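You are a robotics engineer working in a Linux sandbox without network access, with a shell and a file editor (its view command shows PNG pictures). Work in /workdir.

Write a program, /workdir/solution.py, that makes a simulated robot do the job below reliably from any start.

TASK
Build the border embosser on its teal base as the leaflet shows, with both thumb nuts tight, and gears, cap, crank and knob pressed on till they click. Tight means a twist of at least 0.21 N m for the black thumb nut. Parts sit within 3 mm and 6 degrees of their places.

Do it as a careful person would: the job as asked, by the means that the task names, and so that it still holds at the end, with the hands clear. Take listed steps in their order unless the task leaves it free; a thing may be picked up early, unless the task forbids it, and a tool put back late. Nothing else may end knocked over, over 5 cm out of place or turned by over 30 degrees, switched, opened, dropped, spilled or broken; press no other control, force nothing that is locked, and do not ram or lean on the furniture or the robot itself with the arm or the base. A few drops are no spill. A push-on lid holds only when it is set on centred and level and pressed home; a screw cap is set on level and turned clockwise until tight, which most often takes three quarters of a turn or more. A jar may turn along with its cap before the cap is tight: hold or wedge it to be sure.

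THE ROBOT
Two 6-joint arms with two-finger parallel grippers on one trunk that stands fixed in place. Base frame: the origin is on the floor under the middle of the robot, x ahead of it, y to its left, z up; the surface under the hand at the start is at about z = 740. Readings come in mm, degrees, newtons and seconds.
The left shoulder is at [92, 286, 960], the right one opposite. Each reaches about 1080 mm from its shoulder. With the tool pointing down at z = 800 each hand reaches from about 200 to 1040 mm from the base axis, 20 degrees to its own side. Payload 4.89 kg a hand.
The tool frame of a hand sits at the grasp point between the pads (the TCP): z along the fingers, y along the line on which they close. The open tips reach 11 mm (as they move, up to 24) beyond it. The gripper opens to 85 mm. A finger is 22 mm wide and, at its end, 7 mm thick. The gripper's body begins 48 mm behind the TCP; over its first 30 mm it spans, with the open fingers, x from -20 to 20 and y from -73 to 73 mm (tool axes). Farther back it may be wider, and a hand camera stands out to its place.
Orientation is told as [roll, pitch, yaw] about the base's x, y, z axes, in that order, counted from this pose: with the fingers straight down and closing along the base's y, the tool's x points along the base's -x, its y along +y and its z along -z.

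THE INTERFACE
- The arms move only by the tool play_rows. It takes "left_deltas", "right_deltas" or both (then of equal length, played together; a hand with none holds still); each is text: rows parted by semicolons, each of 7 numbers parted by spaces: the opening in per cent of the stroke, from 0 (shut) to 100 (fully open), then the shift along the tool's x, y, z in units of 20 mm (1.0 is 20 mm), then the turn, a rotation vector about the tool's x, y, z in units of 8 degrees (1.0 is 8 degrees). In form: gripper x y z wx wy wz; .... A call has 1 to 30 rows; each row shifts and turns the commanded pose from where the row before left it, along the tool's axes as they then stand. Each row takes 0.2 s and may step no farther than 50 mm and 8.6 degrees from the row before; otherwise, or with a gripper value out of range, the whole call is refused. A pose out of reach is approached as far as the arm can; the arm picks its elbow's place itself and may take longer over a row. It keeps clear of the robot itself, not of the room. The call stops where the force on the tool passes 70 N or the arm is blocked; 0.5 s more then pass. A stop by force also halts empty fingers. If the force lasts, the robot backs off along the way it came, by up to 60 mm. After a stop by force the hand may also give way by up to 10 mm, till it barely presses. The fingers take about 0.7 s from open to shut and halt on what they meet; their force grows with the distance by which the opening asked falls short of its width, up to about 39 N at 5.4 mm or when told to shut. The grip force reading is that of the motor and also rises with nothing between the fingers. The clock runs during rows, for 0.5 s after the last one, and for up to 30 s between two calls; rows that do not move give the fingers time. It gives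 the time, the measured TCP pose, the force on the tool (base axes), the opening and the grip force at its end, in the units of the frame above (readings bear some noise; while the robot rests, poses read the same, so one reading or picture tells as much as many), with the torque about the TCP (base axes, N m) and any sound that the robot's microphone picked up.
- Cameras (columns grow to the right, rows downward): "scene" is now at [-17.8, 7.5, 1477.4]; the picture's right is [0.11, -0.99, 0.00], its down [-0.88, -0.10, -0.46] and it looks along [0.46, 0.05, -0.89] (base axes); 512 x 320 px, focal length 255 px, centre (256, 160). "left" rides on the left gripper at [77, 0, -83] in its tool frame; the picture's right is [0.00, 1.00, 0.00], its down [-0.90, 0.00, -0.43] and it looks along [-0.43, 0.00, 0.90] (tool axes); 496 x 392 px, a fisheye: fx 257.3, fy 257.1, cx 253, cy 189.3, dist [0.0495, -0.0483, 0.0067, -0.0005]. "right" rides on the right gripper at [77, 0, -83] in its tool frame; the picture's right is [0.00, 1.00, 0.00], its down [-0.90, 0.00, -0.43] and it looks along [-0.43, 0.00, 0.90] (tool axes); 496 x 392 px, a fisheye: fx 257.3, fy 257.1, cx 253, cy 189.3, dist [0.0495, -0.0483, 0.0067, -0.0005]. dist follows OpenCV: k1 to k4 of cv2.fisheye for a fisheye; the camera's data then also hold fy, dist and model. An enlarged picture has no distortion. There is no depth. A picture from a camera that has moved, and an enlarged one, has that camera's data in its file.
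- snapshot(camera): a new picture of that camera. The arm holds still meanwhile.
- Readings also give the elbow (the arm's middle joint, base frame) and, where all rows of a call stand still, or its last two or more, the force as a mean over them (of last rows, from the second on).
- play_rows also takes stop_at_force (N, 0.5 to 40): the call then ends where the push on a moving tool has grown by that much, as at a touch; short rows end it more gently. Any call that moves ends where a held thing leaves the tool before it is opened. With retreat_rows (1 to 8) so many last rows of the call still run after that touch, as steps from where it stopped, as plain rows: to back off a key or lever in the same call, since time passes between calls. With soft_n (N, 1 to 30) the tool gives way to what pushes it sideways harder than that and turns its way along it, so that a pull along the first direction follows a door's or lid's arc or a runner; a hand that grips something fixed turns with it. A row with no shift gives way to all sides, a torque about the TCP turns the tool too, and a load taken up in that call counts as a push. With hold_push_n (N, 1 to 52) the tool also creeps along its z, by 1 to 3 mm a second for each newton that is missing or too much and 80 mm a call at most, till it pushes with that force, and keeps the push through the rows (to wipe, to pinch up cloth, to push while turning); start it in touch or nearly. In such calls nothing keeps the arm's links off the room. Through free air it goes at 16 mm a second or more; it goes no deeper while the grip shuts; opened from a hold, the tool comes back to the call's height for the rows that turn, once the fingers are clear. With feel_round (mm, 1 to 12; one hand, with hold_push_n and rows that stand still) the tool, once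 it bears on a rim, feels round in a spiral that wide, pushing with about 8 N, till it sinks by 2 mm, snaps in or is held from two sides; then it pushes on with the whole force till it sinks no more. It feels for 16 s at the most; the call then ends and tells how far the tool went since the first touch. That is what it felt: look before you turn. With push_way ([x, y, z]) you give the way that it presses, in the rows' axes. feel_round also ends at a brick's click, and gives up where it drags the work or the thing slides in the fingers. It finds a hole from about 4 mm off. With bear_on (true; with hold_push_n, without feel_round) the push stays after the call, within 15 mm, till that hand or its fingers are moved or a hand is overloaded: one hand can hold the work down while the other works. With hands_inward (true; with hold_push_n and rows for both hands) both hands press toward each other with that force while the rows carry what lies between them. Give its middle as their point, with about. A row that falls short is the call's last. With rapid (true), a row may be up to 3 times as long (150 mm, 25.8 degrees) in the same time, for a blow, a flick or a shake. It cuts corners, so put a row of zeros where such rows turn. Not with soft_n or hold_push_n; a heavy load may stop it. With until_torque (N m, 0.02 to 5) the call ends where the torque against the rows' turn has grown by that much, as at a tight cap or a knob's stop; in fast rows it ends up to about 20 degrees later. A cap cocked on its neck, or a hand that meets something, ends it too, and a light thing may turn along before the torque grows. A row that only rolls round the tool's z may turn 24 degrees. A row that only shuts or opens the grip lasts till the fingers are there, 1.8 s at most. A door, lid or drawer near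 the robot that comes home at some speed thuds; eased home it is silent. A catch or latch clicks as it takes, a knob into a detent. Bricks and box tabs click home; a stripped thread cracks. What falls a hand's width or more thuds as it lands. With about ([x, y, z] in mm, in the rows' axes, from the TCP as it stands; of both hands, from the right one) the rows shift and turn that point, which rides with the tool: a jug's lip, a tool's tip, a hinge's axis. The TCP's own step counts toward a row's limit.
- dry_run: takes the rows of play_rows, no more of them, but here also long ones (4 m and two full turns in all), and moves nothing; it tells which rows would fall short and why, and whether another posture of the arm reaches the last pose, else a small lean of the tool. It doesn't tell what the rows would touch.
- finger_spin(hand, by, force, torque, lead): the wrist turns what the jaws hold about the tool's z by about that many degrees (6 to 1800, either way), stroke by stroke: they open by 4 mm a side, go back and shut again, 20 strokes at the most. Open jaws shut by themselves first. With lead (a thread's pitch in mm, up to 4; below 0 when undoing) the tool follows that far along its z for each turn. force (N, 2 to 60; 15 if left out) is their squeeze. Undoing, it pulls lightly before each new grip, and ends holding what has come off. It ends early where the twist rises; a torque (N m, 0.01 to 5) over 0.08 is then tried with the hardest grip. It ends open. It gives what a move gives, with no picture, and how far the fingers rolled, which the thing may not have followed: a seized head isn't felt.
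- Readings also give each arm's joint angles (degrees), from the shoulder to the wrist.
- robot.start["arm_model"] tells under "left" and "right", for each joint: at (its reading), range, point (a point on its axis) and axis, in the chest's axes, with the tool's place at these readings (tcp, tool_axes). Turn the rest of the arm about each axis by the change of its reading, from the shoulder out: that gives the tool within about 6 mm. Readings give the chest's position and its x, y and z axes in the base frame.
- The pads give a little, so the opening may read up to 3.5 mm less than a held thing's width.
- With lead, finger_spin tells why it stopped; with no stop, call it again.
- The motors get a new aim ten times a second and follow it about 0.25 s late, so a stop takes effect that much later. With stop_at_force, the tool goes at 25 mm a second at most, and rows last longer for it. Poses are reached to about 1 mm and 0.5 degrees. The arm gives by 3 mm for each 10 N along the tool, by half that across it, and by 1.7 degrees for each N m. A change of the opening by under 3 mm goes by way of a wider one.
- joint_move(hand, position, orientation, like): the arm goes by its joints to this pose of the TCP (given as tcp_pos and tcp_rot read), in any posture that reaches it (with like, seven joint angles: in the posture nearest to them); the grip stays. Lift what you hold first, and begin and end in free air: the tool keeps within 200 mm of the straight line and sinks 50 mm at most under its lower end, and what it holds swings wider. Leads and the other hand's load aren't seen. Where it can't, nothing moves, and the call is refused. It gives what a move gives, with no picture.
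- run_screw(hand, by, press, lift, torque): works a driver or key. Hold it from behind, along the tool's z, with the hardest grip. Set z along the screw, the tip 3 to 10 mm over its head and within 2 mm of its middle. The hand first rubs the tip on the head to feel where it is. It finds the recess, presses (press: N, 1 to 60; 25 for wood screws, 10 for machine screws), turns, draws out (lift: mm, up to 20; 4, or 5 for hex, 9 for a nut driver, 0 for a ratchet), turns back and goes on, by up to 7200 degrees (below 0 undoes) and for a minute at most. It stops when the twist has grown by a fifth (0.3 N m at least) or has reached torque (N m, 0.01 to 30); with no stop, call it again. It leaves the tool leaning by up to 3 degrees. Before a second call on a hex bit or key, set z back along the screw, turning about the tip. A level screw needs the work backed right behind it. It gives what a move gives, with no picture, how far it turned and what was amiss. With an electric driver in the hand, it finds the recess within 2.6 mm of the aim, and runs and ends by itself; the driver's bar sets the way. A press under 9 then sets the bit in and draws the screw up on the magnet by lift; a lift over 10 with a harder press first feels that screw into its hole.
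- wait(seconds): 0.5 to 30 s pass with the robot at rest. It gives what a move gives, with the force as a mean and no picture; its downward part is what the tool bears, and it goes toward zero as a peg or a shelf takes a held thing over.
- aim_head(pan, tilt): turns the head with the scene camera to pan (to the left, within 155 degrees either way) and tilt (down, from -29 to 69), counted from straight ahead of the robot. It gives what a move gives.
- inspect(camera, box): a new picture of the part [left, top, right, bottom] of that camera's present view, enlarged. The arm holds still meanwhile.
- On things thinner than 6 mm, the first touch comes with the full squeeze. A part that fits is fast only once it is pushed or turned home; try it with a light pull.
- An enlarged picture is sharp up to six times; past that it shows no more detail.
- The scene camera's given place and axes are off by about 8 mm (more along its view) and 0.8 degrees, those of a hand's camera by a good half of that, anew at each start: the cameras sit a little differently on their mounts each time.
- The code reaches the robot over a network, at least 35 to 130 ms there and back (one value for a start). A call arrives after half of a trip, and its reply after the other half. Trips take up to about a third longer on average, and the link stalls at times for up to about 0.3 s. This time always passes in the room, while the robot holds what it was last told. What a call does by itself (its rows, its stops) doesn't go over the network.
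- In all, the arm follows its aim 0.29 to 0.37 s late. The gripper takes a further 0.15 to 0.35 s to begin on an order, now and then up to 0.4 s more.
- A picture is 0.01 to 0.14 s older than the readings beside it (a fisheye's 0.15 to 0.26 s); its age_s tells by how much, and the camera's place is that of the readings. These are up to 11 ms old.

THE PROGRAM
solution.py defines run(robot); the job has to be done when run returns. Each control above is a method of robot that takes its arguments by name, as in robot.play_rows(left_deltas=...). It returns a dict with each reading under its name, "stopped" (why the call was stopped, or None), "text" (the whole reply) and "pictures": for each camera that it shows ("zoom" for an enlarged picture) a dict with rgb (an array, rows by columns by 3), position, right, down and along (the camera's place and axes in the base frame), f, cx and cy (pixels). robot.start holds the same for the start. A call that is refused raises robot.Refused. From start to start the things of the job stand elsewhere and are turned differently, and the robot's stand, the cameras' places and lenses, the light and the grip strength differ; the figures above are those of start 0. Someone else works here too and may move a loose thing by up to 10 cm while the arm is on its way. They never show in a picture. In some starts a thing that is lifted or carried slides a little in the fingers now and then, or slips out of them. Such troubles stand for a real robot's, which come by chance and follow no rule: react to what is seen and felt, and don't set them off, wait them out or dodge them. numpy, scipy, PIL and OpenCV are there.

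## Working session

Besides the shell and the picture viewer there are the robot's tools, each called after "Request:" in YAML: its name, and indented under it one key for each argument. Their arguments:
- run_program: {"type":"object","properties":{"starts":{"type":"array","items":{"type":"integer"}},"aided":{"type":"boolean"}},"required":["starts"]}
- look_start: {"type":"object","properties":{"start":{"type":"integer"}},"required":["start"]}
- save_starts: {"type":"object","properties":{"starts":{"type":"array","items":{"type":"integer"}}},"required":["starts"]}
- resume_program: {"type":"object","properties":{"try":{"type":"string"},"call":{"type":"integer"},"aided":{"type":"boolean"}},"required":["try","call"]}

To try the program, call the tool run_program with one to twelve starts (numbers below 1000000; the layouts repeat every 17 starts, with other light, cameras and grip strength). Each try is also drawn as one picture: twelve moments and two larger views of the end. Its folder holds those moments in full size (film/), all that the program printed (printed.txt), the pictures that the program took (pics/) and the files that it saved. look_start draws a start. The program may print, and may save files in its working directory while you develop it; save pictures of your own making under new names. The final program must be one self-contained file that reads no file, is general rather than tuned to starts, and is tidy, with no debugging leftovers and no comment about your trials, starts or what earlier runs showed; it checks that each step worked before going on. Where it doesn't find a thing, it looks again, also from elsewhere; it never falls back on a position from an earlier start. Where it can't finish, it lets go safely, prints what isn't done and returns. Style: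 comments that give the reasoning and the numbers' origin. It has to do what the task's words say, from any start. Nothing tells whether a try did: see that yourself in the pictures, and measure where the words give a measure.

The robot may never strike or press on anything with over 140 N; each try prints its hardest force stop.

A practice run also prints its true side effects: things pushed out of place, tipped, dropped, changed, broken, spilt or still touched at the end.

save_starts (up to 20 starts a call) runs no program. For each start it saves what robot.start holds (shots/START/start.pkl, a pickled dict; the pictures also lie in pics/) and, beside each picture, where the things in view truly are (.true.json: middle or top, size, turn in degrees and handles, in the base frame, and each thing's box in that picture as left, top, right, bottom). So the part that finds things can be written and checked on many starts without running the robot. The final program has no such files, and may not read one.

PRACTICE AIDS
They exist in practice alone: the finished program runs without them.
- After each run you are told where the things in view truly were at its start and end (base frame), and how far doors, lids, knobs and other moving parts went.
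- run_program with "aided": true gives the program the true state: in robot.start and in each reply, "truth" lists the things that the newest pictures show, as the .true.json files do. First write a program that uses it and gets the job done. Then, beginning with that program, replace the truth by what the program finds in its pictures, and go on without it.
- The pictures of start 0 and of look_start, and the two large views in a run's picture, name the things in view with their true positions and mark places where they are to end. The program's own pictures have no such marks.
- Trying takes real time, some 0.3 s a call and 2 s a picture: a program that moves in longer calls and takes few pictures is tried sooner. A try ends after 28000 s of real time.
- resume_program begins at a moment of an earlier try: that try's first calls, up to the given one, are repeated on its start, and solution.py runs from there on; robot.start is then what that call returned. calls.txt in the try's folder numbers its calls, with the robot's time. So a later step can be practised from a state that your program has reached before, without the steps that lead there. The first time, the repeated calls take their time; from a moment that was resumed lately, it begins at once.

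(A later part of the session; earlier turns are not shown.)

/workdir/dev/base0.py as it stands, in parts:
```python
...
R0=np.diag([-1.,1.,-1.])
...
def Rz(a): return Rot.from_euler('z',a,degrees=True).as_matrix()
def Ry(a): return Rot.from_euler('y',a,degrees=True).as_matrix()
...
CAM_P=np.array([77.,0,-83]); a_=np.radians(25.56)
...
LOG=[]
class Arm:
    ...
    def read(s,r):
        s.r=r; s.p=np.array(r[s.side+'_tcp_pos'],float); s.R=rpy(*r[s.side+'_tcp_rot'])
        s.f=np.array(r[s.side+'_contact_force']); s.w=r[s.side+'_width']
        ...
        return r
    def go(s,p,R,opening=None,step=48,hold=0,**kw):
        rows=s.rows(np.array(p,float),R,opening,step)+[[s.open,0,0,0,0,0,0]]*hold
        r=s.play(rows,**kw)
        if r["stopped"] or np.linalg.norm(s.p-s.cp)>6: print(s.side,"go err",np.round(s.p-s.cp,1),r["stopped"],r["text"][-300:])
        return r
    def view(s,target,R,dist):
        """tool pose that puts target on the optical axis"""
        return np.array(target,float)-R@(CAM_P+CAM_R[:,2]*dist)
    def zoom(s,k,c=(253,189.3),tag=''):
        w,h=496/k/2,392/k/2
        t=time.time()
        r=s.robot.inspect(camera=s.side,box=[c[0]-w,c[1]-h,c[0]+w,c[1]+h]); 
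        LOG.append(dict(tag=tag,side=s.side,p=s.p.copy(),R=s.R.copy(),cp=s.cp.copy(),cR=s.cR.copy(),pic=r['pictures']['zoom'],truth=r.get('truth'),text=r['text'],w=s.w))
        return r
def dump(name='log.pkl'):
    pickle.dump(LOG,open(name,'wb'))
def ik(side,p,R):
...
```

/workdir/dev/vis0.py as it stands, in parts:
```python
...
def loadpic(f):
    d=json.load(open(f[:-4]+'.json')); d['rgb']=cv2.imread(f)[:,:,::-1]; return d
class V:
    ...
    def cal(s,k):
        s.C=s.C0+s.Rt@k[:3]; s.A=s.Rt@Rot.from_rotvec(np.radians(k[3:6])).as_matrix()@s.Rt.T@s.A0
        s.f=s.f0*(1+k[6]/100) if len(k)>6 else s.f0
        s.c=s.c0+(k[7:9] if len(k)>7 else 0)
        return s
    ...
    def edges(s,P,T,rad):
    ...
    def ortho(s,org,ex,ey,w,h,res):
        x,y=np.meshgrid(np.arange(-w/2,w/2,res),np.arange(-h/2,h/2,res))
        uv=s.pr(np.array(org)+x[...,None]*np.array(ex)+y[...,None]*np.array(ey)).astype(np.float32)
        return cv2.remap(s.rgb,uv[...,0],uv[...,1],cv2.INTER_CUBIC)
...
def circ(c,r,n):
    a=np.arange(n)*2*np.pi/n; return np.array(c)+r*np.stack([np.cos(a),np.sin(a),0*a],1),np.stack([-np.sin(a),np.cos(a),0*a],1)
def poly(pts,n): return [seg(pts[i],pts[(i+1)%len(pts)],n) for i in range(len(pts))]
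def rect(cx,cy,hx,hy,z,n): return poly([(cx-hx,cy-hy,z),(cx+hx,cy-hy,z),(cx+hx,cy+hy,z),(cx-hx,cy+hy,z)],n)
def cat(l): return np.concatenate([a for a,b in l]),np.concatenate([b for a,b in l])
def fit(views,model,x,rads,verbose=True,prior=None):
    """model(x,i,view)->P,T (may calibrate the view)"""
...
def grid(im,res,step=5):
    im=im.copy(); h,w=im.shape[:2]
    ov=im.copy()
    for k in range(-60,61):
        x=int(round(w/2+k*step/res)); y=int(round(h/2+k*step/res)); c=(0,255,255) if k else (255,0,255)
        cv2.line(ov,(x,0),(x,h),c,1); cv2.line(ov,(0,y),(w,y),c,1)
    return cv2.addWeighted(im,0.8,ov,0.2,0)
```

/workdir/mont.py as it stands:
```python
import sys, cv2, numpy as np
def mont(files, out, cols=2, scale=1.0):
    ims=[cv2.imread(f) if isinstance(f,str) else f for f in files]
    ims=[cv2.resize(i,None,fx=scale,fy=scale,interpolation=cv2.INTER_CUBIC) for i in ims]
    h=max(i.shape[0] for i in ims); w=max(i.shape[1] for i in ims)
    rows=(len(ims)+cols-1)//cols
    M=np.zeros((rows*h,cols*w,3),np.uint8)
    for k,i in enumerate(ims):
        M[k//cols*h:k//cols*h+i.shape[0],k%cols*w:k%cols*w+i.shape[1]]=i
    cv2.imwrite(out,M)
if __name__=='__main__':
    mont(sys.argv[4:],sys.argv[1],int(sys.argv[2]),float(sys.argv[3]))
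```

View /workdir/tmp/a.png

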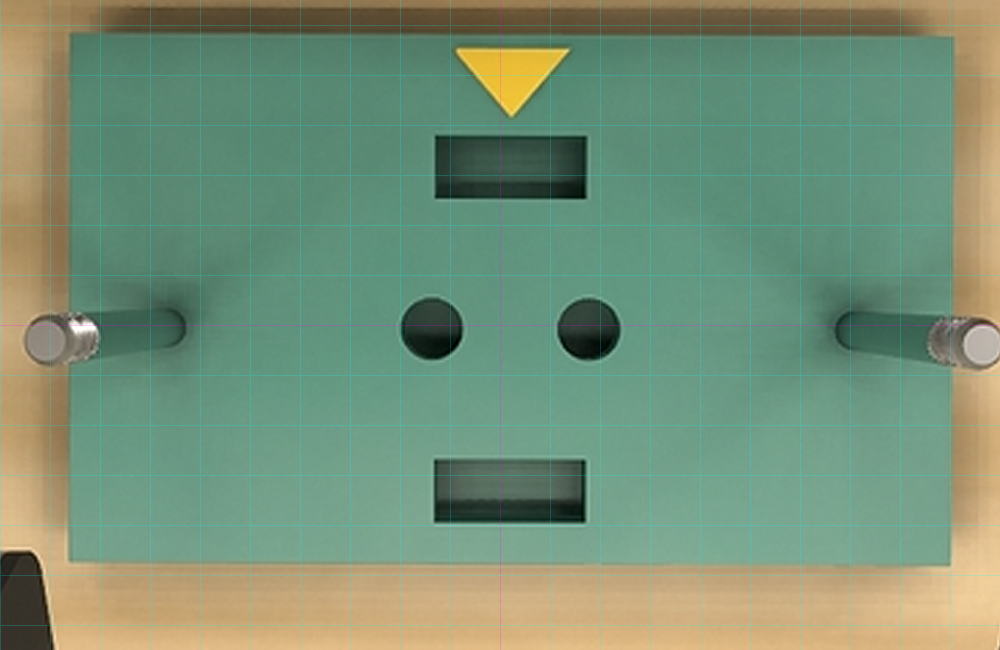

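```bash
cd /workdir/dev; cat > t1.py <<'EOF'
from vis0 import *
F=sorted(glob.glob('../runs/006_start0/pics/*zoom.png'))
vs=[V(loadpic(f)) for f in F[:8]]
g0=[53,88.3,15.7,6.2,32.5,6.3,15.2,-53,-50.5,-36.5,11.3]
def shape(g):
    hx,hy,hd,hr,sx,sa,sb,hx0,t0,t1,tw=g
    return cat(poly([(hx0,-hy,0),(hx,-hy,0),(hx,hy,0),(hx0,hy,0)],14)+[circ((0,hd,0),hr,20),circ((0,-hd,0),hr,20)]+rect(sx,0,sa,sb,0,6)+rect(-sx,0,sa,sb,0,6)+poly([(t0,-tw,0),(t0,tw,0),(t1,0,0)],6))
# per-view start: shift from the triangle centroid
g0[0]=47.5; g0[7]=-58.7; g0[8]=-56; g0[9]=-42
def model(x,i,v):
    v.cal(x[4:13]); P,T=shape(x[13:]); R=Rz(x[3]); return P@R.T+x[:3],T@R.T
x=np.r_[427,80,765,0,np.zeros(9),g0]
pr=np.r_[20,20,20,5,[10]*3,[2]*3,2,1,1,[0.001]*11]
x=fit(vs[:7],model,x,[14,10,6,4],prior=pr); print(x)
pr[13:]=10
x=fit(vs,model,x,[4,3,2],prior=pr); print(x[:4],'\n',x[4:13],'\n',x[13:])
np.save('cal006.npy',x)
for i,v in enumerate(vs):
    def m2(y,j,v):
        P,T=model(x,j,v); return P+y@v.A.T,T
    print(fit([v],m2,np.zeros(3),[2],verbose=False))
EOF
python3 t1.py
```

```text
median px [0.28, 0.16, 0.22, 0.28, 0.13, 0.31, 0.41]
[427.38  79.16 768.85  -0.48   1.68  -2.06  -2.61   0.05  -0.63   0.29  -0.27  -0.09   0.01  47.5   88.3   15.7    6.2   32.5    6.3   15.2  -58.7  -56.   -42.    11.3 ]
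median px [0.29, 0.12, 0.13, 0.27, 0.11, 0.32, 0.43, 0.08]
[427.49  79.15 768.95  -0.4 ] 
 [ 2.97 -2.3  -5.32  0.18 -0.56  0.29  0.01 -1.51 -0.62] 
 [ 47.56  89.    15.83   6.27  32.62   6.4   15.27 -59.35 -56.41 -42.62  11.97]
[-0.02  0.19  0.09]
[-0.05 -0.03  0.17]
[-0.02  0.06 -0.31]
[ 0.02 -0.18 -0.2 ]
[-0.02 -0.04  0.16]
[ 0.26 -0.03  0.11]
[-0.23 -0.15 -0.77]
[0. 0. 0.]
```

```bash
cd /workdir/dev; cat > t2.py <<'EOF'
from vis0 import *
import sys; sys.path.insert(0,'..'); from mont import mont
ims=[]
for s in (16,13):
    v=V(loadpic(f'../shots/{s}/pics/000_scene.png'))
    im=v.ortho([380,0,755],[0,-1,0],[-1,0,0],1000,450,1.0); ims.append(grid(im,1,50)[:,:,::-1])
mont(ims,'../tmp/a.png',1)
EOF
python3 t2.py
```

```text
(no output)
```

View /workdir/tmp/a.png

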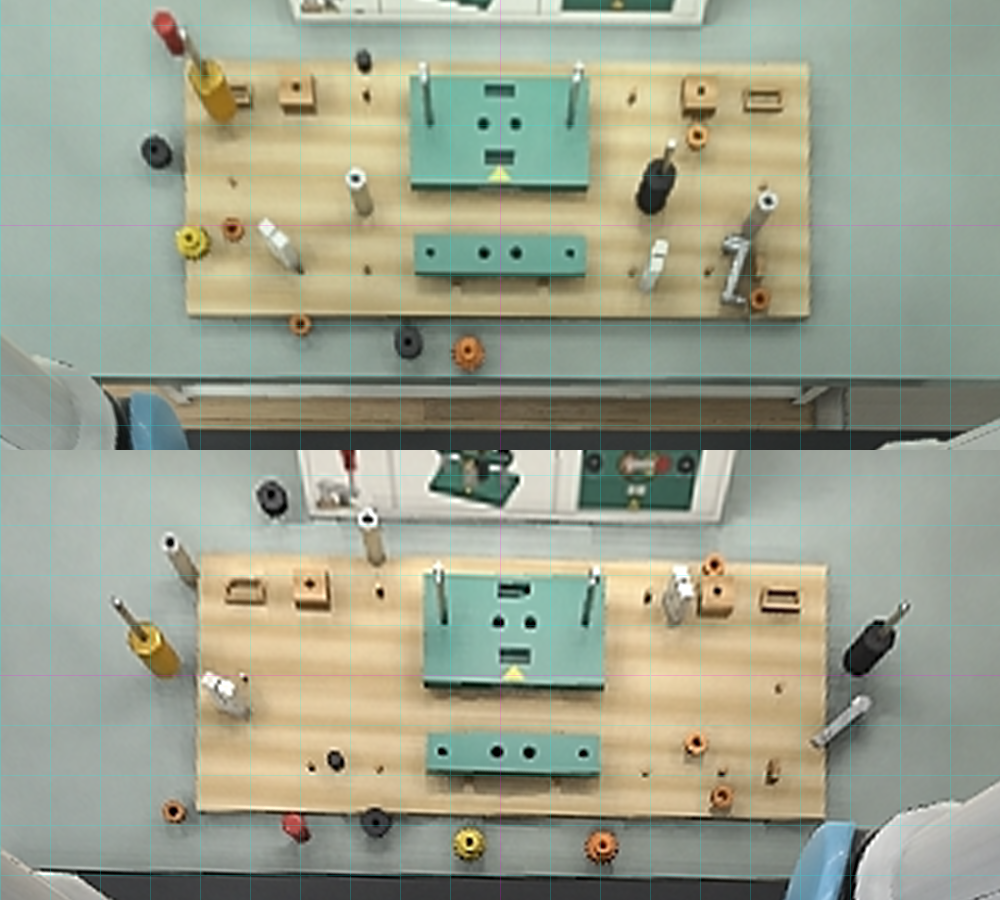

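```bash
cd /workdir; python3 - <<'EOF'
s=open('dev/base0.py').read()
s=s.replace("""    def go(s,p,R,opening=None,step=48,hold=0,**kw):
""","""    def go(s,p,R,opening=None,step=48,hold=0,**kw):
        s.cp=s.p.copy(); s.cR=s.R.copy()
        if ik(s.side,np.array(p,float),R) is None: print('unreachable',s.side,np.round(p)); return None
""").replace(',r["text"][-300:])',')')
s=s.replace("w,h=496/k/2,392/k/2","w=h=min(196/k,c[1],392-c[1])")
open('dev/base0.py','w').write(s)
EOF
cat dev/base0.py > solution.py; cat >> solution.py <<'EOF'
def run(robot):
  try: main(robot)
  finally: dump()
def main(robot):
    np.set_printoptions(suppress=True,precision=2,linewidth=200)
    L=Arm(robot,'left'); Q=Arm(robot,'right')
    B=np.array([472,-20,767.])
    def look(A,name,c,views,k,d=230):
        for yaw,pitch in views:
            R=Rz(yaw)@Ry(pitch)@R0
            if A.go(A.view(c,R,d),R,hold=3): A.zoom(k,tag=name)
    L.go([450,420,1050],R0); Q.go([450,-300,1050],R0)
    look(Q,'base',B,((0,0),(0,30),(60,10),(120,0),(60,-10),(-60,0),(0,-30)),1.8,280)
    look(Q,'crank',[330,-255,770],((0,25),(80,-25),(80,10),(0,-10)),3,240)
    look(Q,'board',[420,-220,751],((0,25),(50,0)),1.05,380)
    look(Q,'leaf',[650,-130,850],((0,-20),(50,-10)),1.05,450)
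    Q.go([400,-350,1050],R0)
    look(L,'base',B,((0,0),(0,30),(-60,10),(-120,0),(-60,-10),(60,0),(0,-30)),1.8,280)
    look(L,'knob',[555,305,765],((0,25),(20,-35)),3.5,260)
    look(L,'board',[420,180,751],((0,25),(-50,0)),1.05,380)
    look(L,'leaf',[650,100,850],((0,-20),(-50,-10)),1.05,450)
    D=np.array([480,120,1080.]); RD=Rz(-90)@R0
    def side(c,pitch,d,k,tag):
        R=Rz(90)@Ry(pitch)@R0
        if Q.go(Q.view(c,R,d),R,hold=3): Q.zoom(k,tag=tag); LOG[-1]['other']=(L.p.copy(),L.R.copy(),L.w)
    L.go(D,RD,hold=2)
    for yaw,o in ((0,100),(0,25),(-90,25),(-90,100)):
        L.go(D,Rz(yaw)@R0,o,hold=4); side(D+[0,0,70],-64.5,380,1.6,'grip')
    for o in (100,60,30,15,0):
        L.go(D,RD,o,hold=4); L.zoom(1.7,c=(253,270),tag='fingers'); side(D+[0,0,0],-64.5,260,3,'fing')
    for name,x,y,top,depth,yaw,h in (('spacer',400,118,803,14,-90,52),('guide',349,197,800,14,46,49),('bush',281,184,755,4,-90,15),('nut',455,328,758,5,-60,18),('gear',362,290,767,4,-90,16),('cap',545,117,763,4,0,12),('brass',492,257,862,14,-90,111)):
        R=Rz(yaw)@R0; z=top-depth+23
        L.go([x,y,1000],R,50 if name!='nut' else 60,hold=1); L.go([x,y,z+15],R,hold=1); L.go([x,y,z],R,hold=1,stop_at_force=8)
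        L.go(L.p,R,0,hold=5); print(name,'w',L.w,'f',L.f,L.r['left_gripper_force'],L.p); p=L.p.copy()
        L.go(p+[0,0,150],R); L.go(D,RD,hold=3); print('  ',L.w,L.f); L.zoom(2 if h>40 else 3.5,c=(253,240),tag=name+'_own')
        c=D+[0,0,-23+depth-h/2]
        side(c,-64.5,220,6 if h<30 else 4.5 if h<60 else 2.6,name); side(c,-105,220,6 if h<30 else 4.5 if h<60 else 2.6,name+'_below')
        side(c,-64.5,330,1,'x') if 0 else Q.go(Q.p+[0,-80,30],Rz(90)@Ry(-64.5)@R0)
        L.go([x,y,1000],R); L.go(p+[0,0,10],R,hold=1); L.go(p-[0,0,2],R,stop_at_force=3); print('  down',L.p-p,L.f,L.r['stopped']); L.go(L.p,R,50,hold=4); L.go([x,y,1000],R)
EOF
```

```text
(no output)
```

Request:
run_program:
  starts: [16]

```text
start 16: the program ran to its end; ended at 318 s after 211 calls; force stops 0; side effects: none; picture: runs/007_start16/film.png
truly, at the start (base frame, mm): bronze bush middle [372.0, 248.0, 758.0], turned -5.0 degrees; bronze bush middle [468.0, -220.0, 758.0], turned -54.0 degrees; bronze bush middle [281.0, 184.0, 747.0], turned 116.0 degrees; bronze bush middle [304.0, -283.0, 758.0], turned 137.0 degrees; brass pattern roller middle [492.0, 257.0, 806.0], turned 97.0 degrees; black pressure roller middle [403.0, -172.0, 802.0], turned -34.0 degrees; white strip guide middle [349.0, 197.0, 775.0], turned -134.0 degrees; spacer tube middle [400.0, 118.0, 777.0], turned 68.0 degrees; white strip guide middle [330.0, -172.0, 775.0], turned 162.0 degrees; spacer tube middle [381.0, -277.0, 777.0], turned -78.0 degrees; teal bridge plate middle [347.0, -20.0, 764.0], turned -90.0 degrees; black thumb nut middle [455.0, 328.0, 749.0], turned -2.0 degrees; black thumb nut middle [262.0, 74.0, 749.0], turned -43.0 degrees; orange gear middle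 [255.0, 13.0, 748.0], turned 127.0 degrees; yellow gear middle [362.0, 290.0, 759.0], turned -93.0 degrees; black spindle cap middle [545.0, 117.0, 757.0], turned -127.0 degrees
truly, at the end (base frame, mm): bronze bush middle [372.0, 248.0, 758.0], turned -5.0 degrees; bronze bush middle [468.0, -220.0, 758.0], turned -54.0 degrees; bronze bush middle [280.0, 184.0, 747.0], turned 117.0 degrees; bronze bush middle [304.0, -283.0, 758.0], turned 137.0 degrees; brass pattern roller middle [490.0, 257.0, 806.0], turned 97.0 degrees; black pressure roller middle [403.0, -172.0, 802.0], turned -34.0 degrees; white strip guide middle [348.0, 198.0, 775.0], turned -134.0 degrees; spacer tube middle [400.0, 119.0, 777.0], turned 68.0 degrees; white strip guide middle [330.0, -172.0, 775.0], turned 162.0 degrees; spacer tube middle [381.0, -277.0, 777.0], turned -78.0 degrees; teal bridge plate middle [347.0, -20.0, 764.0], turned -90.0 degrees; black thumb nut middle [455.0, 328.0, 749.0], turned -1.0 degrees; black thumb nut middle [262.0, 74.0, 749.0], turned -43.0 degrees; orange gear middle [255.0, 13.0, 748.0], turned 127.0 degrees; yellow gear middle [361.0, 291.0, 759.0], turned -92.0 degrees; black spindle cap middle [546.0, 118.0, 757.0], turned -127.0 degrees
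d): the force on the tool changed by as much as was asked; the commanded pose now lies on the row's line, as far along as the tool got
  down [-0.8 -0.3  0. ] [-0.5  0.2  0. ] stopped in row 1 (left hand): the force on the tool changed by as much as was asked; the commanded pose now lies on the row's line, as far along as the tool got
nut w 28.3 f [0.5 0.3 0. ] 24.8 [455.  327.9 776.2]
   28.3 [-0.2 -0.6  0.3]
right go err [ 0.1 -0.5 18.6] None
right go err [  0.2  66.2 -24.9] None
left go err [0.2 0.  1.5] stopped in row 1 (left hand): the force on the tool changed by as much as was asked; the commanded pose now lies on the row's line, as far along as the tool got
  down [ 0.2  0.  -0.5] [-0.1  0.6  0.6] stopped in row 1 (left hand): the force on the tool changed by as much as was asked; the commanded pose now lies on the row's line, as far along as the tool got
gear w 17.1 f [-0.5 -0.6  0.7] 25.0 [361.4 289.4 786.1]
   17.1 [-0.4  0.1  0.3]
right go err [ 0.2  2.1 17.8] None
right go err [  0.3  56.4 -21.4] None
left go err [0.1 0.4 2.2] stopped in row 1 (left hand): the force on the tool changed by as much as was asked; the commanded pose now lies on the row's line, as far along as the tool got
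  down [0.1 0.4 0.2] [ 0.9 -0.1  0.1] stopped in row 1 (left hand): the force on the tool changed by as much as was asked; the commanded pose now lies on the row's line, as far along as the tool got
cap w 15.9 f [0.6 0.3 0.7] 25.3 [544.9 117.4 782.1]
   15.9 [-0.7  0.8 -0.7]
right go err [-0.2 -0.3 19.3] None
right go err [  0.1  67.2 -25.2] None
left go err [0.6 0.2 1.9] stopped in row 1 (left hand): the force on the tool changed by as much as was asked; the commanded pose now lies on the row's line, as far along as the tool got
  down [ 0.6  0.2 -0.1] [-0.5  0.1  0. ] stopped in row 1 (left hand): the force on the tool changed by as much as was asked; the commanded pose now lies on the row's line, as far along as the tool got
brass w 7.5 f [-0.7  0.   0.1] 24.8 [491.6 256.3 871.9]
   7.5 [ 0.6 -0.3 -3.3]
right go err [ 1.1 -1.  21.5] None
right go err [ -0.1  66.8 -25.6] None
left go err [-0.5  0.1  2.1] stopped in row 1 (left hand): the force on the tool changed by as much as was asked; the commanded pose now lies on the row's line, as far along as the tool got
  down [-0.5  0.1  0.1] [ 0.1  0.5 -2.1] stopped in row 1 (left hand): the force on the tool changed by as much as was asked; the commanded pose now lies on the row's line, as far along as the tool got
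```

```bash
cd /workdir; grep -v "stopped in\|go err" runs/007_start16/printed.txt | head -12; grep "go err\|unreach" runs/007_start16/printed.txt | head -8 | cut -c1-100; python3 -c "
import pickle,cv2
from mont import mont
L=pickle.load(open('runs/007_start16/log.pkl','rb'))
print([(i,e['tag']) for i,e in enumerate(L)])
ims=[]
for i,e in enumerate(L):
    im=e['pic']['rgb'][:,:,::-1].copy(); cv2.putText(im,str(i),(5,30),0,1,(255,0,255),2); ims.append(im)
sel=[i for i,e in enumerate(L) if e['tag'] not in('base','board','leaf','grip','fingers','fing')]
mont([ims[i] for i in sel],'tmp/a.png',7,0.56)
sel=[i for i,e in enumerate(L) if e['tag'] in('leaf','grip','fingers','fing')]
mont([ims[i] for i in sel],'tmp/b.png',6,0.6)
"
```

```text
spacer w 18.1 f [-0.5 -0.4  0.2] 24.6 [400.2 118.2 812.8]
   18.1 [-0.2 -0.5 -0.1]
guide w 12.0 f [-0.4  0.2 -0.5] 24.7 [349.7 197.5 809. ]
   12.0 [-0.4  0.2  0.2]
bush w 20.7 f [ 1.9 -3.1  2.2] 24.8 [280.7 182.9 775. ]
   20.7 [-0.5 -0.2  0.2]
nut w 28.3 f [0.5 0.3 0. ] 24.8 [455.  327.9 776.2]
   28.3 [-0.2 -0.6  0.3]
gear w 17.1 f [-0.5 -0.6  0.7] 25.0 [361.4 289.4 786.1]
   17.1 [-0.4  0.1  0.3]
cap w 15.9 f [0.6 0.3 0.7] 25.3 [544.9 117.4 782.1]
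   15.9 [-0.7  0.8 -0.7]
right go err [-0.7 -0.2 19.4] None
right go err [  0.6  66.2 -25.1] None
left go err [-0.2  0.7  2. ] stopped in row 1 (left hand): the force on the tool changed by as much 
right go err [ 0.6 -0.7 19.4] None
right go err [ -0.3  66.8 -25.1] None
left go err [-0.7  0.5  2.1] stopped in row 1 (left hand): the force on the tool changed by as much 
right go err [ 0.2 -0.2 20.2] None
right go err [  0.1  66.5 -25. ] None
[(0, 'base'), (1, 'base'), (2, 'base'), (3, 'base'), (4, 'base'), (5, 'base'), (6, 'base'), (7, 'crank'), (8, 'crank'), (9, 'crank'), (10, 'crank'), (11, 'board'), (12, 'board'), (13, 'leaf'), (14, 'leaf'), (15, 'base'), (16, 'base'), (17, 'base'), (18, 'base'), (19, 'base'), (20, 'base'), (21, 'base'), (22, 'knob'), (23, 'knob'), (24, 'board'), (25, 'board'), (26, 'leaf'), (27, 'leaf'), (28, 'grip'), (29, 'grip'), (30, 'grip'), (31, 'grip'), (32, 'fingers'), (33, 'fing'), (34, 'fingers'), (35, 'fing'), (36, 'fingers'), (37, 'fing'), (38, 'fingers'), (39, 'fing'), (40, 'fingers'), (41, 'fing'), (42, 'spacer_own'), (43, 'spacer'), (44, 'spacer_below'), (45, 'guide_own'), (46, 'guide'), (47, 'guide_below'), (48, 'bush_own'), (49, 'bush'), (50, 'bush_below'), (51, 'nut_own'), (52, 'nut'), (53, 'nut_below'), (54, 'gear_own'), (55, 'gear'), (56, 'gear_below'), (57, 'cap_own'), (58, 'cap'), (59, 'cap_below'), (60, 'brass_own'), (61, 'brass'), (62, 'brass_below')]
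```

View /workdir/tmp/a.png

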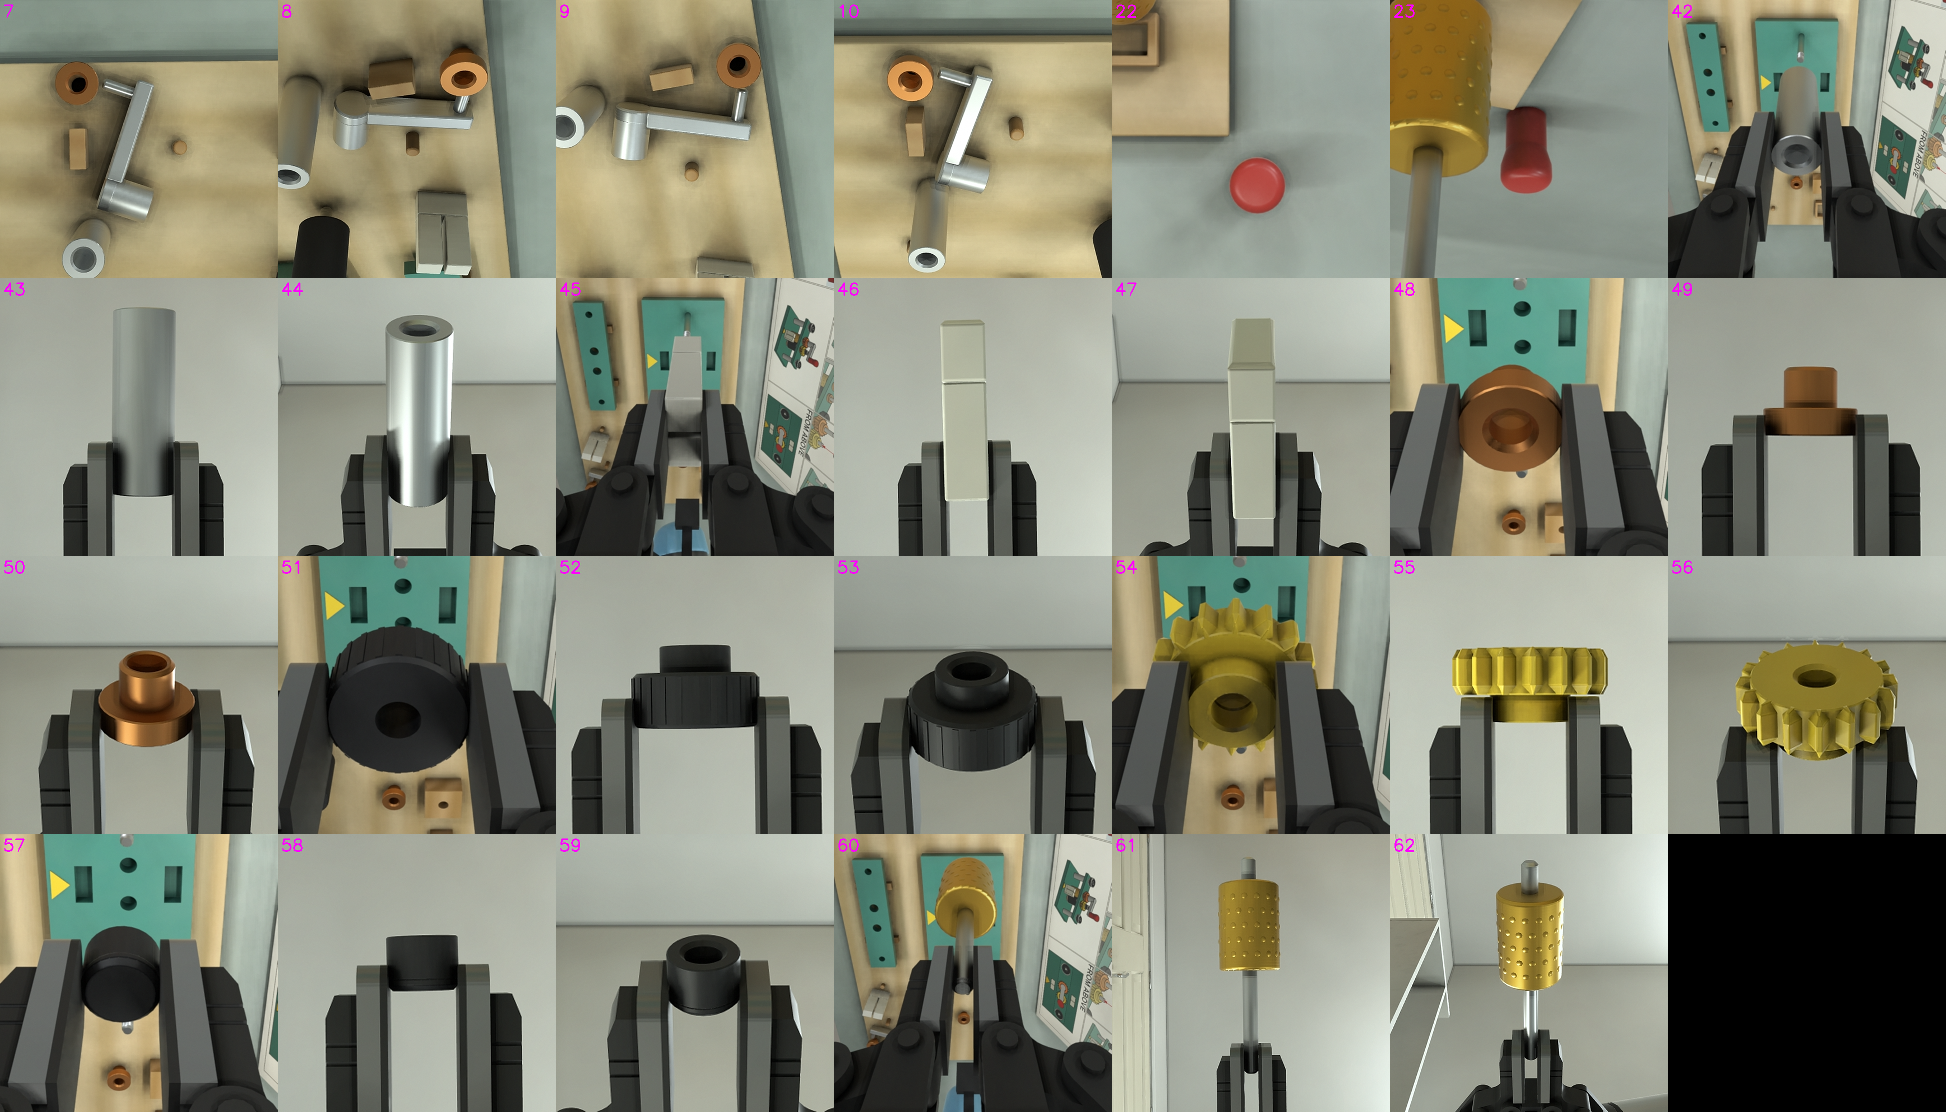

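View /workdir/tmp/b.png

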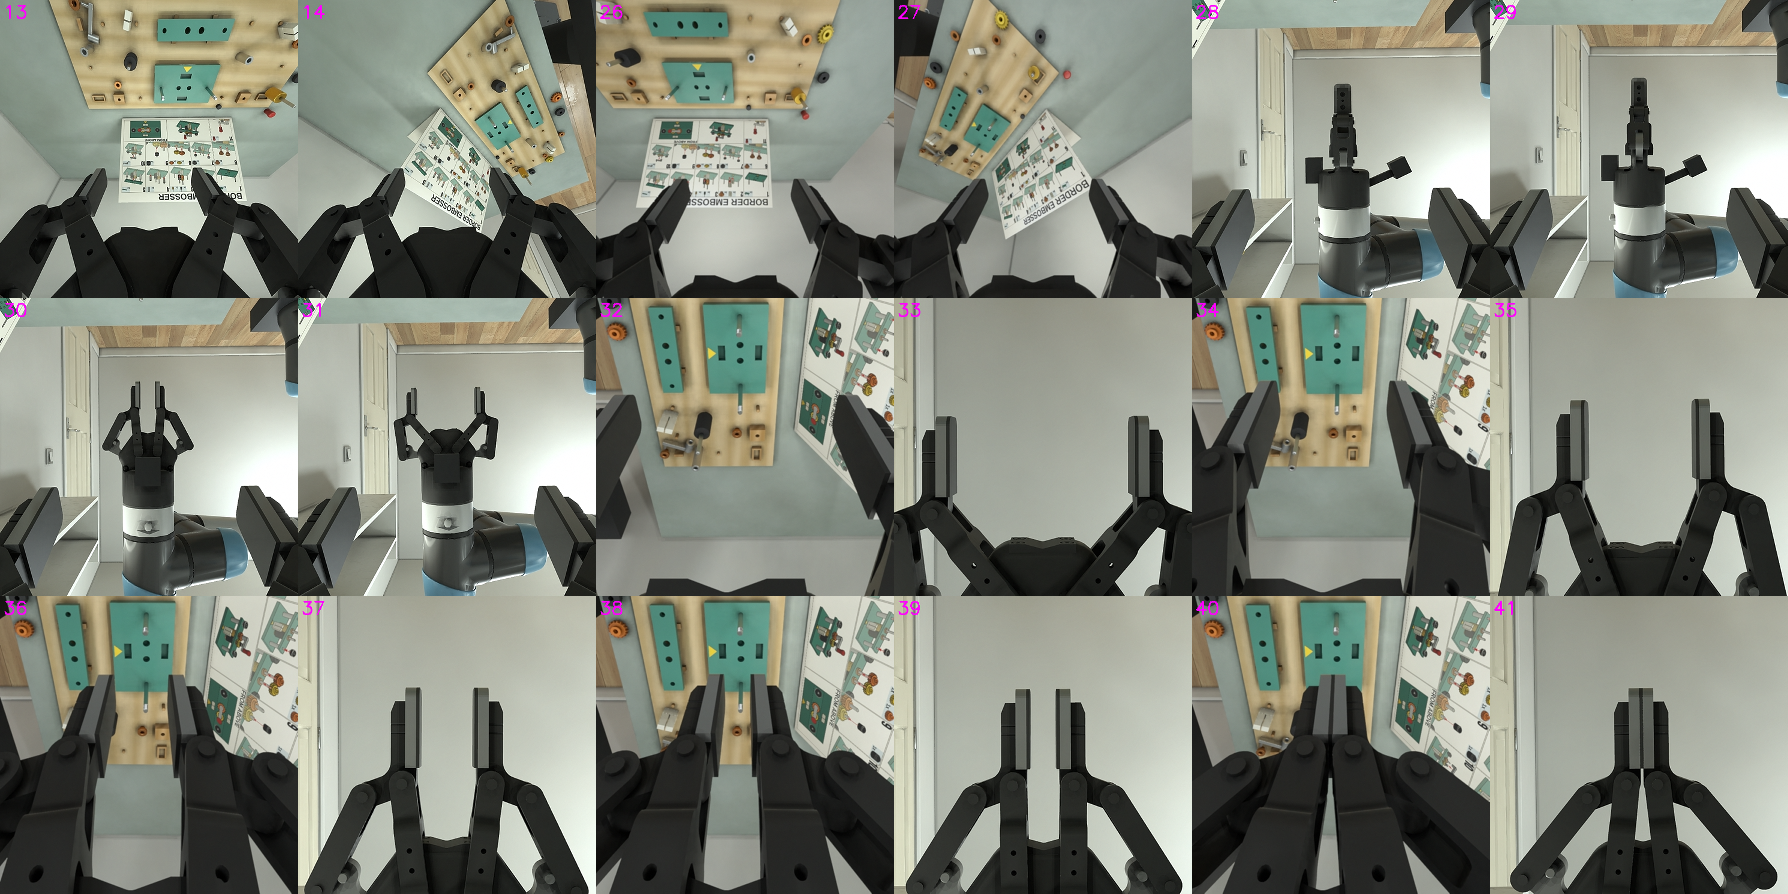

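```bash
cd /workdir/dev; cat > t3.py <<'EOF'
from vis0 import *
L=pickle.load(open('../runs/007_start16/log.pkl','rb'))
E=[e for e in L if e['tag']=='base']
vs=[V(e['pic']) for e in E]
g0=[47.5,89,15.83,6.27,32.62,6.4,15.27,-59.35,-56.4,-42.6,12]
def shape(g):
    hx,hy,hd,hr,sx,sa,sb,hx0,t0,t1,tw=g
    return cat(poly([(hx0,-hy,0),(hx,-hy,0),(hx,hy,0),(hx0,hy,0)],14)+[circ((0,hd,0),hr,20),circ((0,-hd,0),hr,20)]+rect(sx,0,sa,sb,0,6)+rect(-sx,0,sa,sb,0,6)+poly([(t0,-tw,0),(t0,tw,0),(t1,0,0)],6))
def K(x,side): return np.r_[x[4:10] if side=='left' else x[10:16],x[16:19]]
def model(x,i,v):
    v.cal(K(x,E[i]['side'])); P,T=shape(x[19:]); R=Rz(x[3]); return P@R.T+x[:3],T@R.T
x=np.r_[477,-20,767,0,np.zeros(15),g0]
pr=np.r_[20,20,20,5,([10]*3+[2]*3)*2,0.001,0.001,0.001,[0.001]*11]
x=fit(vs,model,x,[12,8,6,4],prior=pr); print(x[:4],K(x,'left'),K(x,'right'))
pr[19:]=10
x=fit(vs,model,x,[3,2],prior=pr); print(x[:4],K(x,'left'),K(x,'right'),'\n',x[19:])
pr[16:19]=1
x=fit(vs,model,x,[2,2],prior=pr); print(x[:4],K(x,'left'),K(x,'right'),'\n',x[19:])
np.save('cal007.npy',x)
for i,v in enumerate(vs):
    def m2(y,j,v):
        P,T=model(x,i,v); return P+y,T
    print(fit([v],m2,np.zeros(3),[2],verbose=False), E[i]['p']-(v.C0-v.Rt@CAM_P),E[i]['p']-E[i]['cp'])
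EOF
python3 t3.py
```

```text
median px [0.45, 0.22, 0.42, 1.1, 0.21, 0.87, 0.72, 0.19, 1.06, 0.18, 0.82, 0.47, 0.76, 0.36]
[476.35 -20.15 766.67   0.46] [-2.08  1.4  14.82 -0.34 -0.35 -0.48  0.   -0.   -0.  ] [ 0.95 -0.09 -9.14  0.11 -0.    0.06  0.   -0.   -0.  ]
median px [0.18, 0.11, 0.4, 0.85, 0.18, 0.91, 0.84, 0.15, 0.36, 0.16, 0.34, 0.41, 1.31, 0.27]
[478.22 -20.13 766.8    0.62] [ 37.45   2.67 -65.93  -0.16  -0.26  -0.6    0.    -0.    -0.  ] [ 42.43  -0.35 -96.97   0.13  -0.09  -0.06   0.    -0.    -0.  ] 
 [ 63.59 119.04  21.18   8.28  43.67   8.48  20.34 -79.47 -75.54 -56.81  15.98]
median px [0.17, 0.12, 0.43, 0.9, 0.17, 0.95, 0.87, 0.15, 0.35, 0.18, 0.32, 0.41, 1.35, 0.24]
[478.24 -20.13 766.81   0.66] [ 37.64   2.1  -66.2   -0.1   -0.24  -0.6   -0.11  -1.36  -0.25] [ 42.54  -0.94 -97.27   0.19  -0.06  -0.05  -0.11  -1.36  -0.25] 
 [ 63.71 119.28  21.22   8.29  43.75   8.5   20.38 -79.62 -75.66 -56.93  15.94]
[0.06 0.11 0.04] [ 0.73 -0.68  1.09] [ 0.01 -0.3  -1.3 ]
[-0.01  0.06 -0.16] [ 0.88 -0.59  0.87] [ 0.34 -0.8   0.02]
[ 0.41  0.34 -0.37] [ 0.84 -0.38  0.99] [-0.15  0.76  0.47]
[0.22 0.87 0.6 ] [ 0.98 -0.46  0.65] [ 0.3  -0.26 -0.6 ]
[-0.05 -0.07 -0.08] [ 0.82 -0.12  0.86] [0.1  0.47 0.09]
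[-1.01  0.44  0.57] [ 0.61 -0.74  0.86] [ 0.3  -0.44 -0.5 ]
[-0.29  0.62 -0.69] [ 0.7  -0.94  0.97] [ 0.04 -1.    1.03]
[-0.15 -0.    0.23] [ 0.44  0.8  -0.47] [ 0.81  0.1  -1.7 ]
[-0.18 -0.34 -0.16] [ 0.46  0.68 -0.5 ] [-1.16 -0.4  -0.28]
[-0.08 -0.16 -0.21] [ 0.12  0.55 -0.36] [-0.25  0.24 -0.23]
[ 0.18 -0.15  0.28] [ 0.34  1.03 -0.68] [ 0.8  -0.14  1.1 ]
[ 0.46  0.05 -0.04] [ 0.21  0.62 -0.3 ] [-0.8   0.23 -0.21]
[-0.93 -0.83 -0.14] [ 0.5   0.55 -0.49] [ 0.4  -0.16  0.1 ]
[ 0.61 -0.04 -0.21] [ 0.11  0.86 -0.48] [-0.06 -1.    0.33]
```

```bash
cd /workdir/dev; cat > t3.py <<'EOF'
from vis0 import *
L=pickle.load(open('../runs/007_start16/log.pkl','rb'))
E=[e for e in L if e['tag']=='base']
vs=[V(e['pic']) for e in E]
g0=[47.5,89,15.83,6.27,32.62,6.4,15.27,-59.35,-56.4,-42.6,12]
def shape(g):
    hx,hy,hd,hr,sx,sa,sb,hx0,t0,t1,tw=g
    return cat(poly([(hx0,-hy,0),(hx,-hy,0),(hx,hy,0),(hx0,hy,0)],14)+[circ((0,hd,0),hr,20),circ((0,-hd,0),hr,20)]+rect(sx,0,sa,sb,0,6)+rect(-sx,0,sa,sb,0,6)+poly([(t0,-tw,0),(t0,tw,0),(t1,0,0)],6))
P,T=shape(g0); P=P+[477,-20,767]
for e,v in zip(E,vs):
    def m(k,i,v): v.cal(k); return P,T
    k=fit([v],m,np.zeros(6),[12,8,6,4,3,2,2],verbose=False)
    q,n,ok=v.edges(P,T,2); r=((v.pr(P)-q)*n).sum(1)[ok]
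    print(e['side'],k,round(np.median(abs(r)),2),e['pic']['age_s'],e['pic']['cx'],e['pic']['f'],np.degrees(Rot.from_matrix(v.Rt@e['cR'].T).as_rotvec()))
EOF
python3 t3.py
```

```text
right [ 0.28  0.98 -9.54  0.08 -0.06  0.59] 0.07 0.202 247.8 521.6 [-0.14  0.37  0.06]
right [ 1.95  0.59 -8.97 -0.04 -0.28  0.61] 0.1 0.223 247.8 521.6 [ 0.04 -0.02  0.27]
right [ 0.63 -0.5  -9.58 -0.11  0.04  0.51] 0.06 0.201 247.8 521.6 [-0.35  0.11 -0.05]
right [ 1.52  0.25 -9.33 -0.04  0.04  0.58] 0.09 0.203 247.8 521.6 [ 0.04  0.15 -0.03]
right [ 0.62 -0.75 -9.16 -0.13 -0.03  0.52] 0.09 0.214 247.8 521.6 [ 0.08 -0.13  0.22]
right [ 1.27 -0.52 -8.13 -0.4  -0.33  0.58] 0.1 0.231 247.8 521.6 [ 0.23  0.   -0.  ]
right [ 0.3  -0.08 -8.35 -0.04 -0.17  0.52] 0.1 0.232 247.8 521.6 [-0.13  0.15 -0.05]
left [-3.09  5.14 14.18  0.16 -0.24  0.1 ] 0.15 0.192 247.8 521.6 [-0.    0.1   0.08]
left [-3.51  4.4  13.83 -0.05 -0.24  0.02] 0.19 0.19 247.8 521.6 [ 0.1   0.28 -0.15]
left [-2.17  3.67 14.55 -0.21 -0.36  0.04] 0.16 0.168 247.8 521.6 [0.13 0.   0.41]
left [-2.46  3.03 14.53 -0.19 -0.14  0.04] 0.22 0.18 247.8 521.6 [0.06 0.07 0.05]
left [-2.1   3.85 14.68 -0.13 -0.35  0.07] 0.2 0.191 247.8 521.6 [-0.13  0.01 -0.01]
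left [-4.25  3.12 14.07 -0.05 -0.12 -0.01] 0.18 0.165 247.8 521.6 [ 0.33 -0.   -0.17]
left [-3.27  4.63 14.15  0.04 -0.19  0.05] 0.2 0.176 247.8 521.6 [0.05 0.5  0.17]
```

```bash
cd /workdir/dev; cat > t3.py <<'EOF'
from vis0 import *
L=pickle.load(open('../runs/007_start16/log.pkl','rb'))
E=[e for e in L if e['tag']=='base']
vs=[V(e['pic']) for e in E]
g0=np.array([47.5,89,15.83,6.27,32.62,6.4,15.27,-59.35,-56.4,-42.6,12])
def shape(g):
    hx,hy,hd,hr,sx,sa,sb,hx0,t0,t1,tw=g
    return cat(poly([(hx0,-hy,0),(hx,-hy,0),(hx,hy,0),(hx0,hy,0)],14)+[circ((0,hd,0),hr,20),circ((0,-hd,0),hr,20)]+rect(sx,0,sa,sb,0,6)+rect(-sx,0,sa,sb,0,6)+poly([(t0,-tw,0),(t0,tw,0),(t1,0,0)],6))
P,T=shape(g0); P=P+[477,-20,767]; obs=[]
for e,v in zip(E,vs):
    def m(k,i,v): v.cal(k); return P,T
    k=fit([v],m,np.zeros(6),[12,8,6,4,3,2,2],verbose=False)
    obs.append(v.edges(P,T,2))
def K(x,side): return x[4:13] if side=='left' else x[13:22]
def res(x,pr,split=False):
    P,T=shape(x[22:33]); P=P@Rz(x[3]).T+x[:3]; r=[]
    for i,v in enumerate(vs):
        v.cal(K(x,E[i]['side'])); q,n,ok=obs[i]; r.append(((v.pr(P+x[33+3*i:36+3*i])-q)*n).sum(1)[ok])
    if split: return r
    return np.concatenate(r+[(x-x0)/pr])
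x0=np.r_[477,-20,767,0,np.zeros(18),g0,np.zeros(42)]
for f,c,j in ((1e-4,1e-4,1e-4),(5,1e-4,1e-4),(5,3,1e-4),(5,1e-4,.3)):
    pr=np.r_[20,20,20,5,([30]*3+[5]*3+[f,c,c])*2,[10,1e-4]+[10]*9,[j]*42]
    x=least_squares(res,x0,args=(pr,),loss='soft_l1',f_scale=0.5,x_scale=np.minimum(pr,1)).x
    print(x[:4],K(x,'left'),K(x,'right'),'\n',x[22:33],'\n',np.array([np.median(abs(r)) for r in res(x,pr,True)]))
print(x[33:].reshape(-1,3).T)
EOF
python3 t3.py
```

```text
[476.36 -20.17 766.79   0.46] [-1.98  1.72 14.71 -0.28 -0.37 -0.46  0.    0.   -0.  ] [ 0.72 -0.12 -9.5   0.1   0.06  0.07 -0.   -0.   -0.  ] 
 [ 47.57  89.    15.83   6.18  32.69   6.35  15.21 -59.48 -56.42 -42.43  11.81] 
 [0.43 0.3  0.43 1.11 0.18 0.88 0.83 0.22 0.91 0.12 0.75 0.38 0.75 0.38]
[476.37 -20.16 766.75   0.47] [-0.09  1.7  11.45 -0.27 -0.44 -0.46  1.5   0.    0.  ] [ 0.37 -0.16 -8.78  0.09  0.06  0.07 -0.26 -0.   -0.  ] 
 [ 47.55  89.    15.83   6.18  32.68   6.35  15.21 -59.48 -56.41 -42.42  11.81] 
 [0.43 0.26 0.41 1.12 0.19 0.87 0.79 0.21 0.9  0.12 0.76 0.4  0.76 0.38]
[476.37 -20.17 766.76   0.48] [ 1.81  1.79  6.78 -0.29 -1.12 -0.48  3.35  0.49  7.11] [-1.9  -0.94 -2.62  0.24  0.91  0.16 -2.48 -3.02 -8.7 ] 
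 [ 47.54  89.    15.83   6.18  32.67   6.34  15.21 -59.47 -56.41 -42.41  11.81] 
 [0.42 0.23 0.38 1.1  0.25 0.83 0.73 0.21 0.9  0.15 0.75 0.38 0.73 0.42]
[476.49 -20.2  766.67   0.1 ] [-2.41  3.83 14.36 -0.   -0.26 -0.04  0.16 -0.   -0.  ] [ 1.86 -0.21 -9.5  -0.08 -0.14  0.45  0.39 -0.   -0.  ] 
 [ 47.48  89.    15.83   6.18  32.62   6.33  15.2  -59.39 -56.34 -42.32  11.84] 
 [0.14 0.12 0.14 0.15 0.12 0.17 0.12 0.11 0.13 0.12 0.14 0.13 0.13 0.21]
[[-0.27  0.09  0.2   0.05 -0.01 -0.69 -0.41  0.06 -0.65  0.01  0.34  0.26 -0.53  0.35]
 [ 0.07 -0.07  0.29  0.95  0.17  0.53  0.39 -0.07 -0.42  0.   -0.38 -0.08 -0.47 -0.23]
 [-0.33 -0.12 -0.11  0.15  0.1   0.15 -0.24 -0.05  0.01 -0.02  0.52  0.12  0.06 -0.12]]
```

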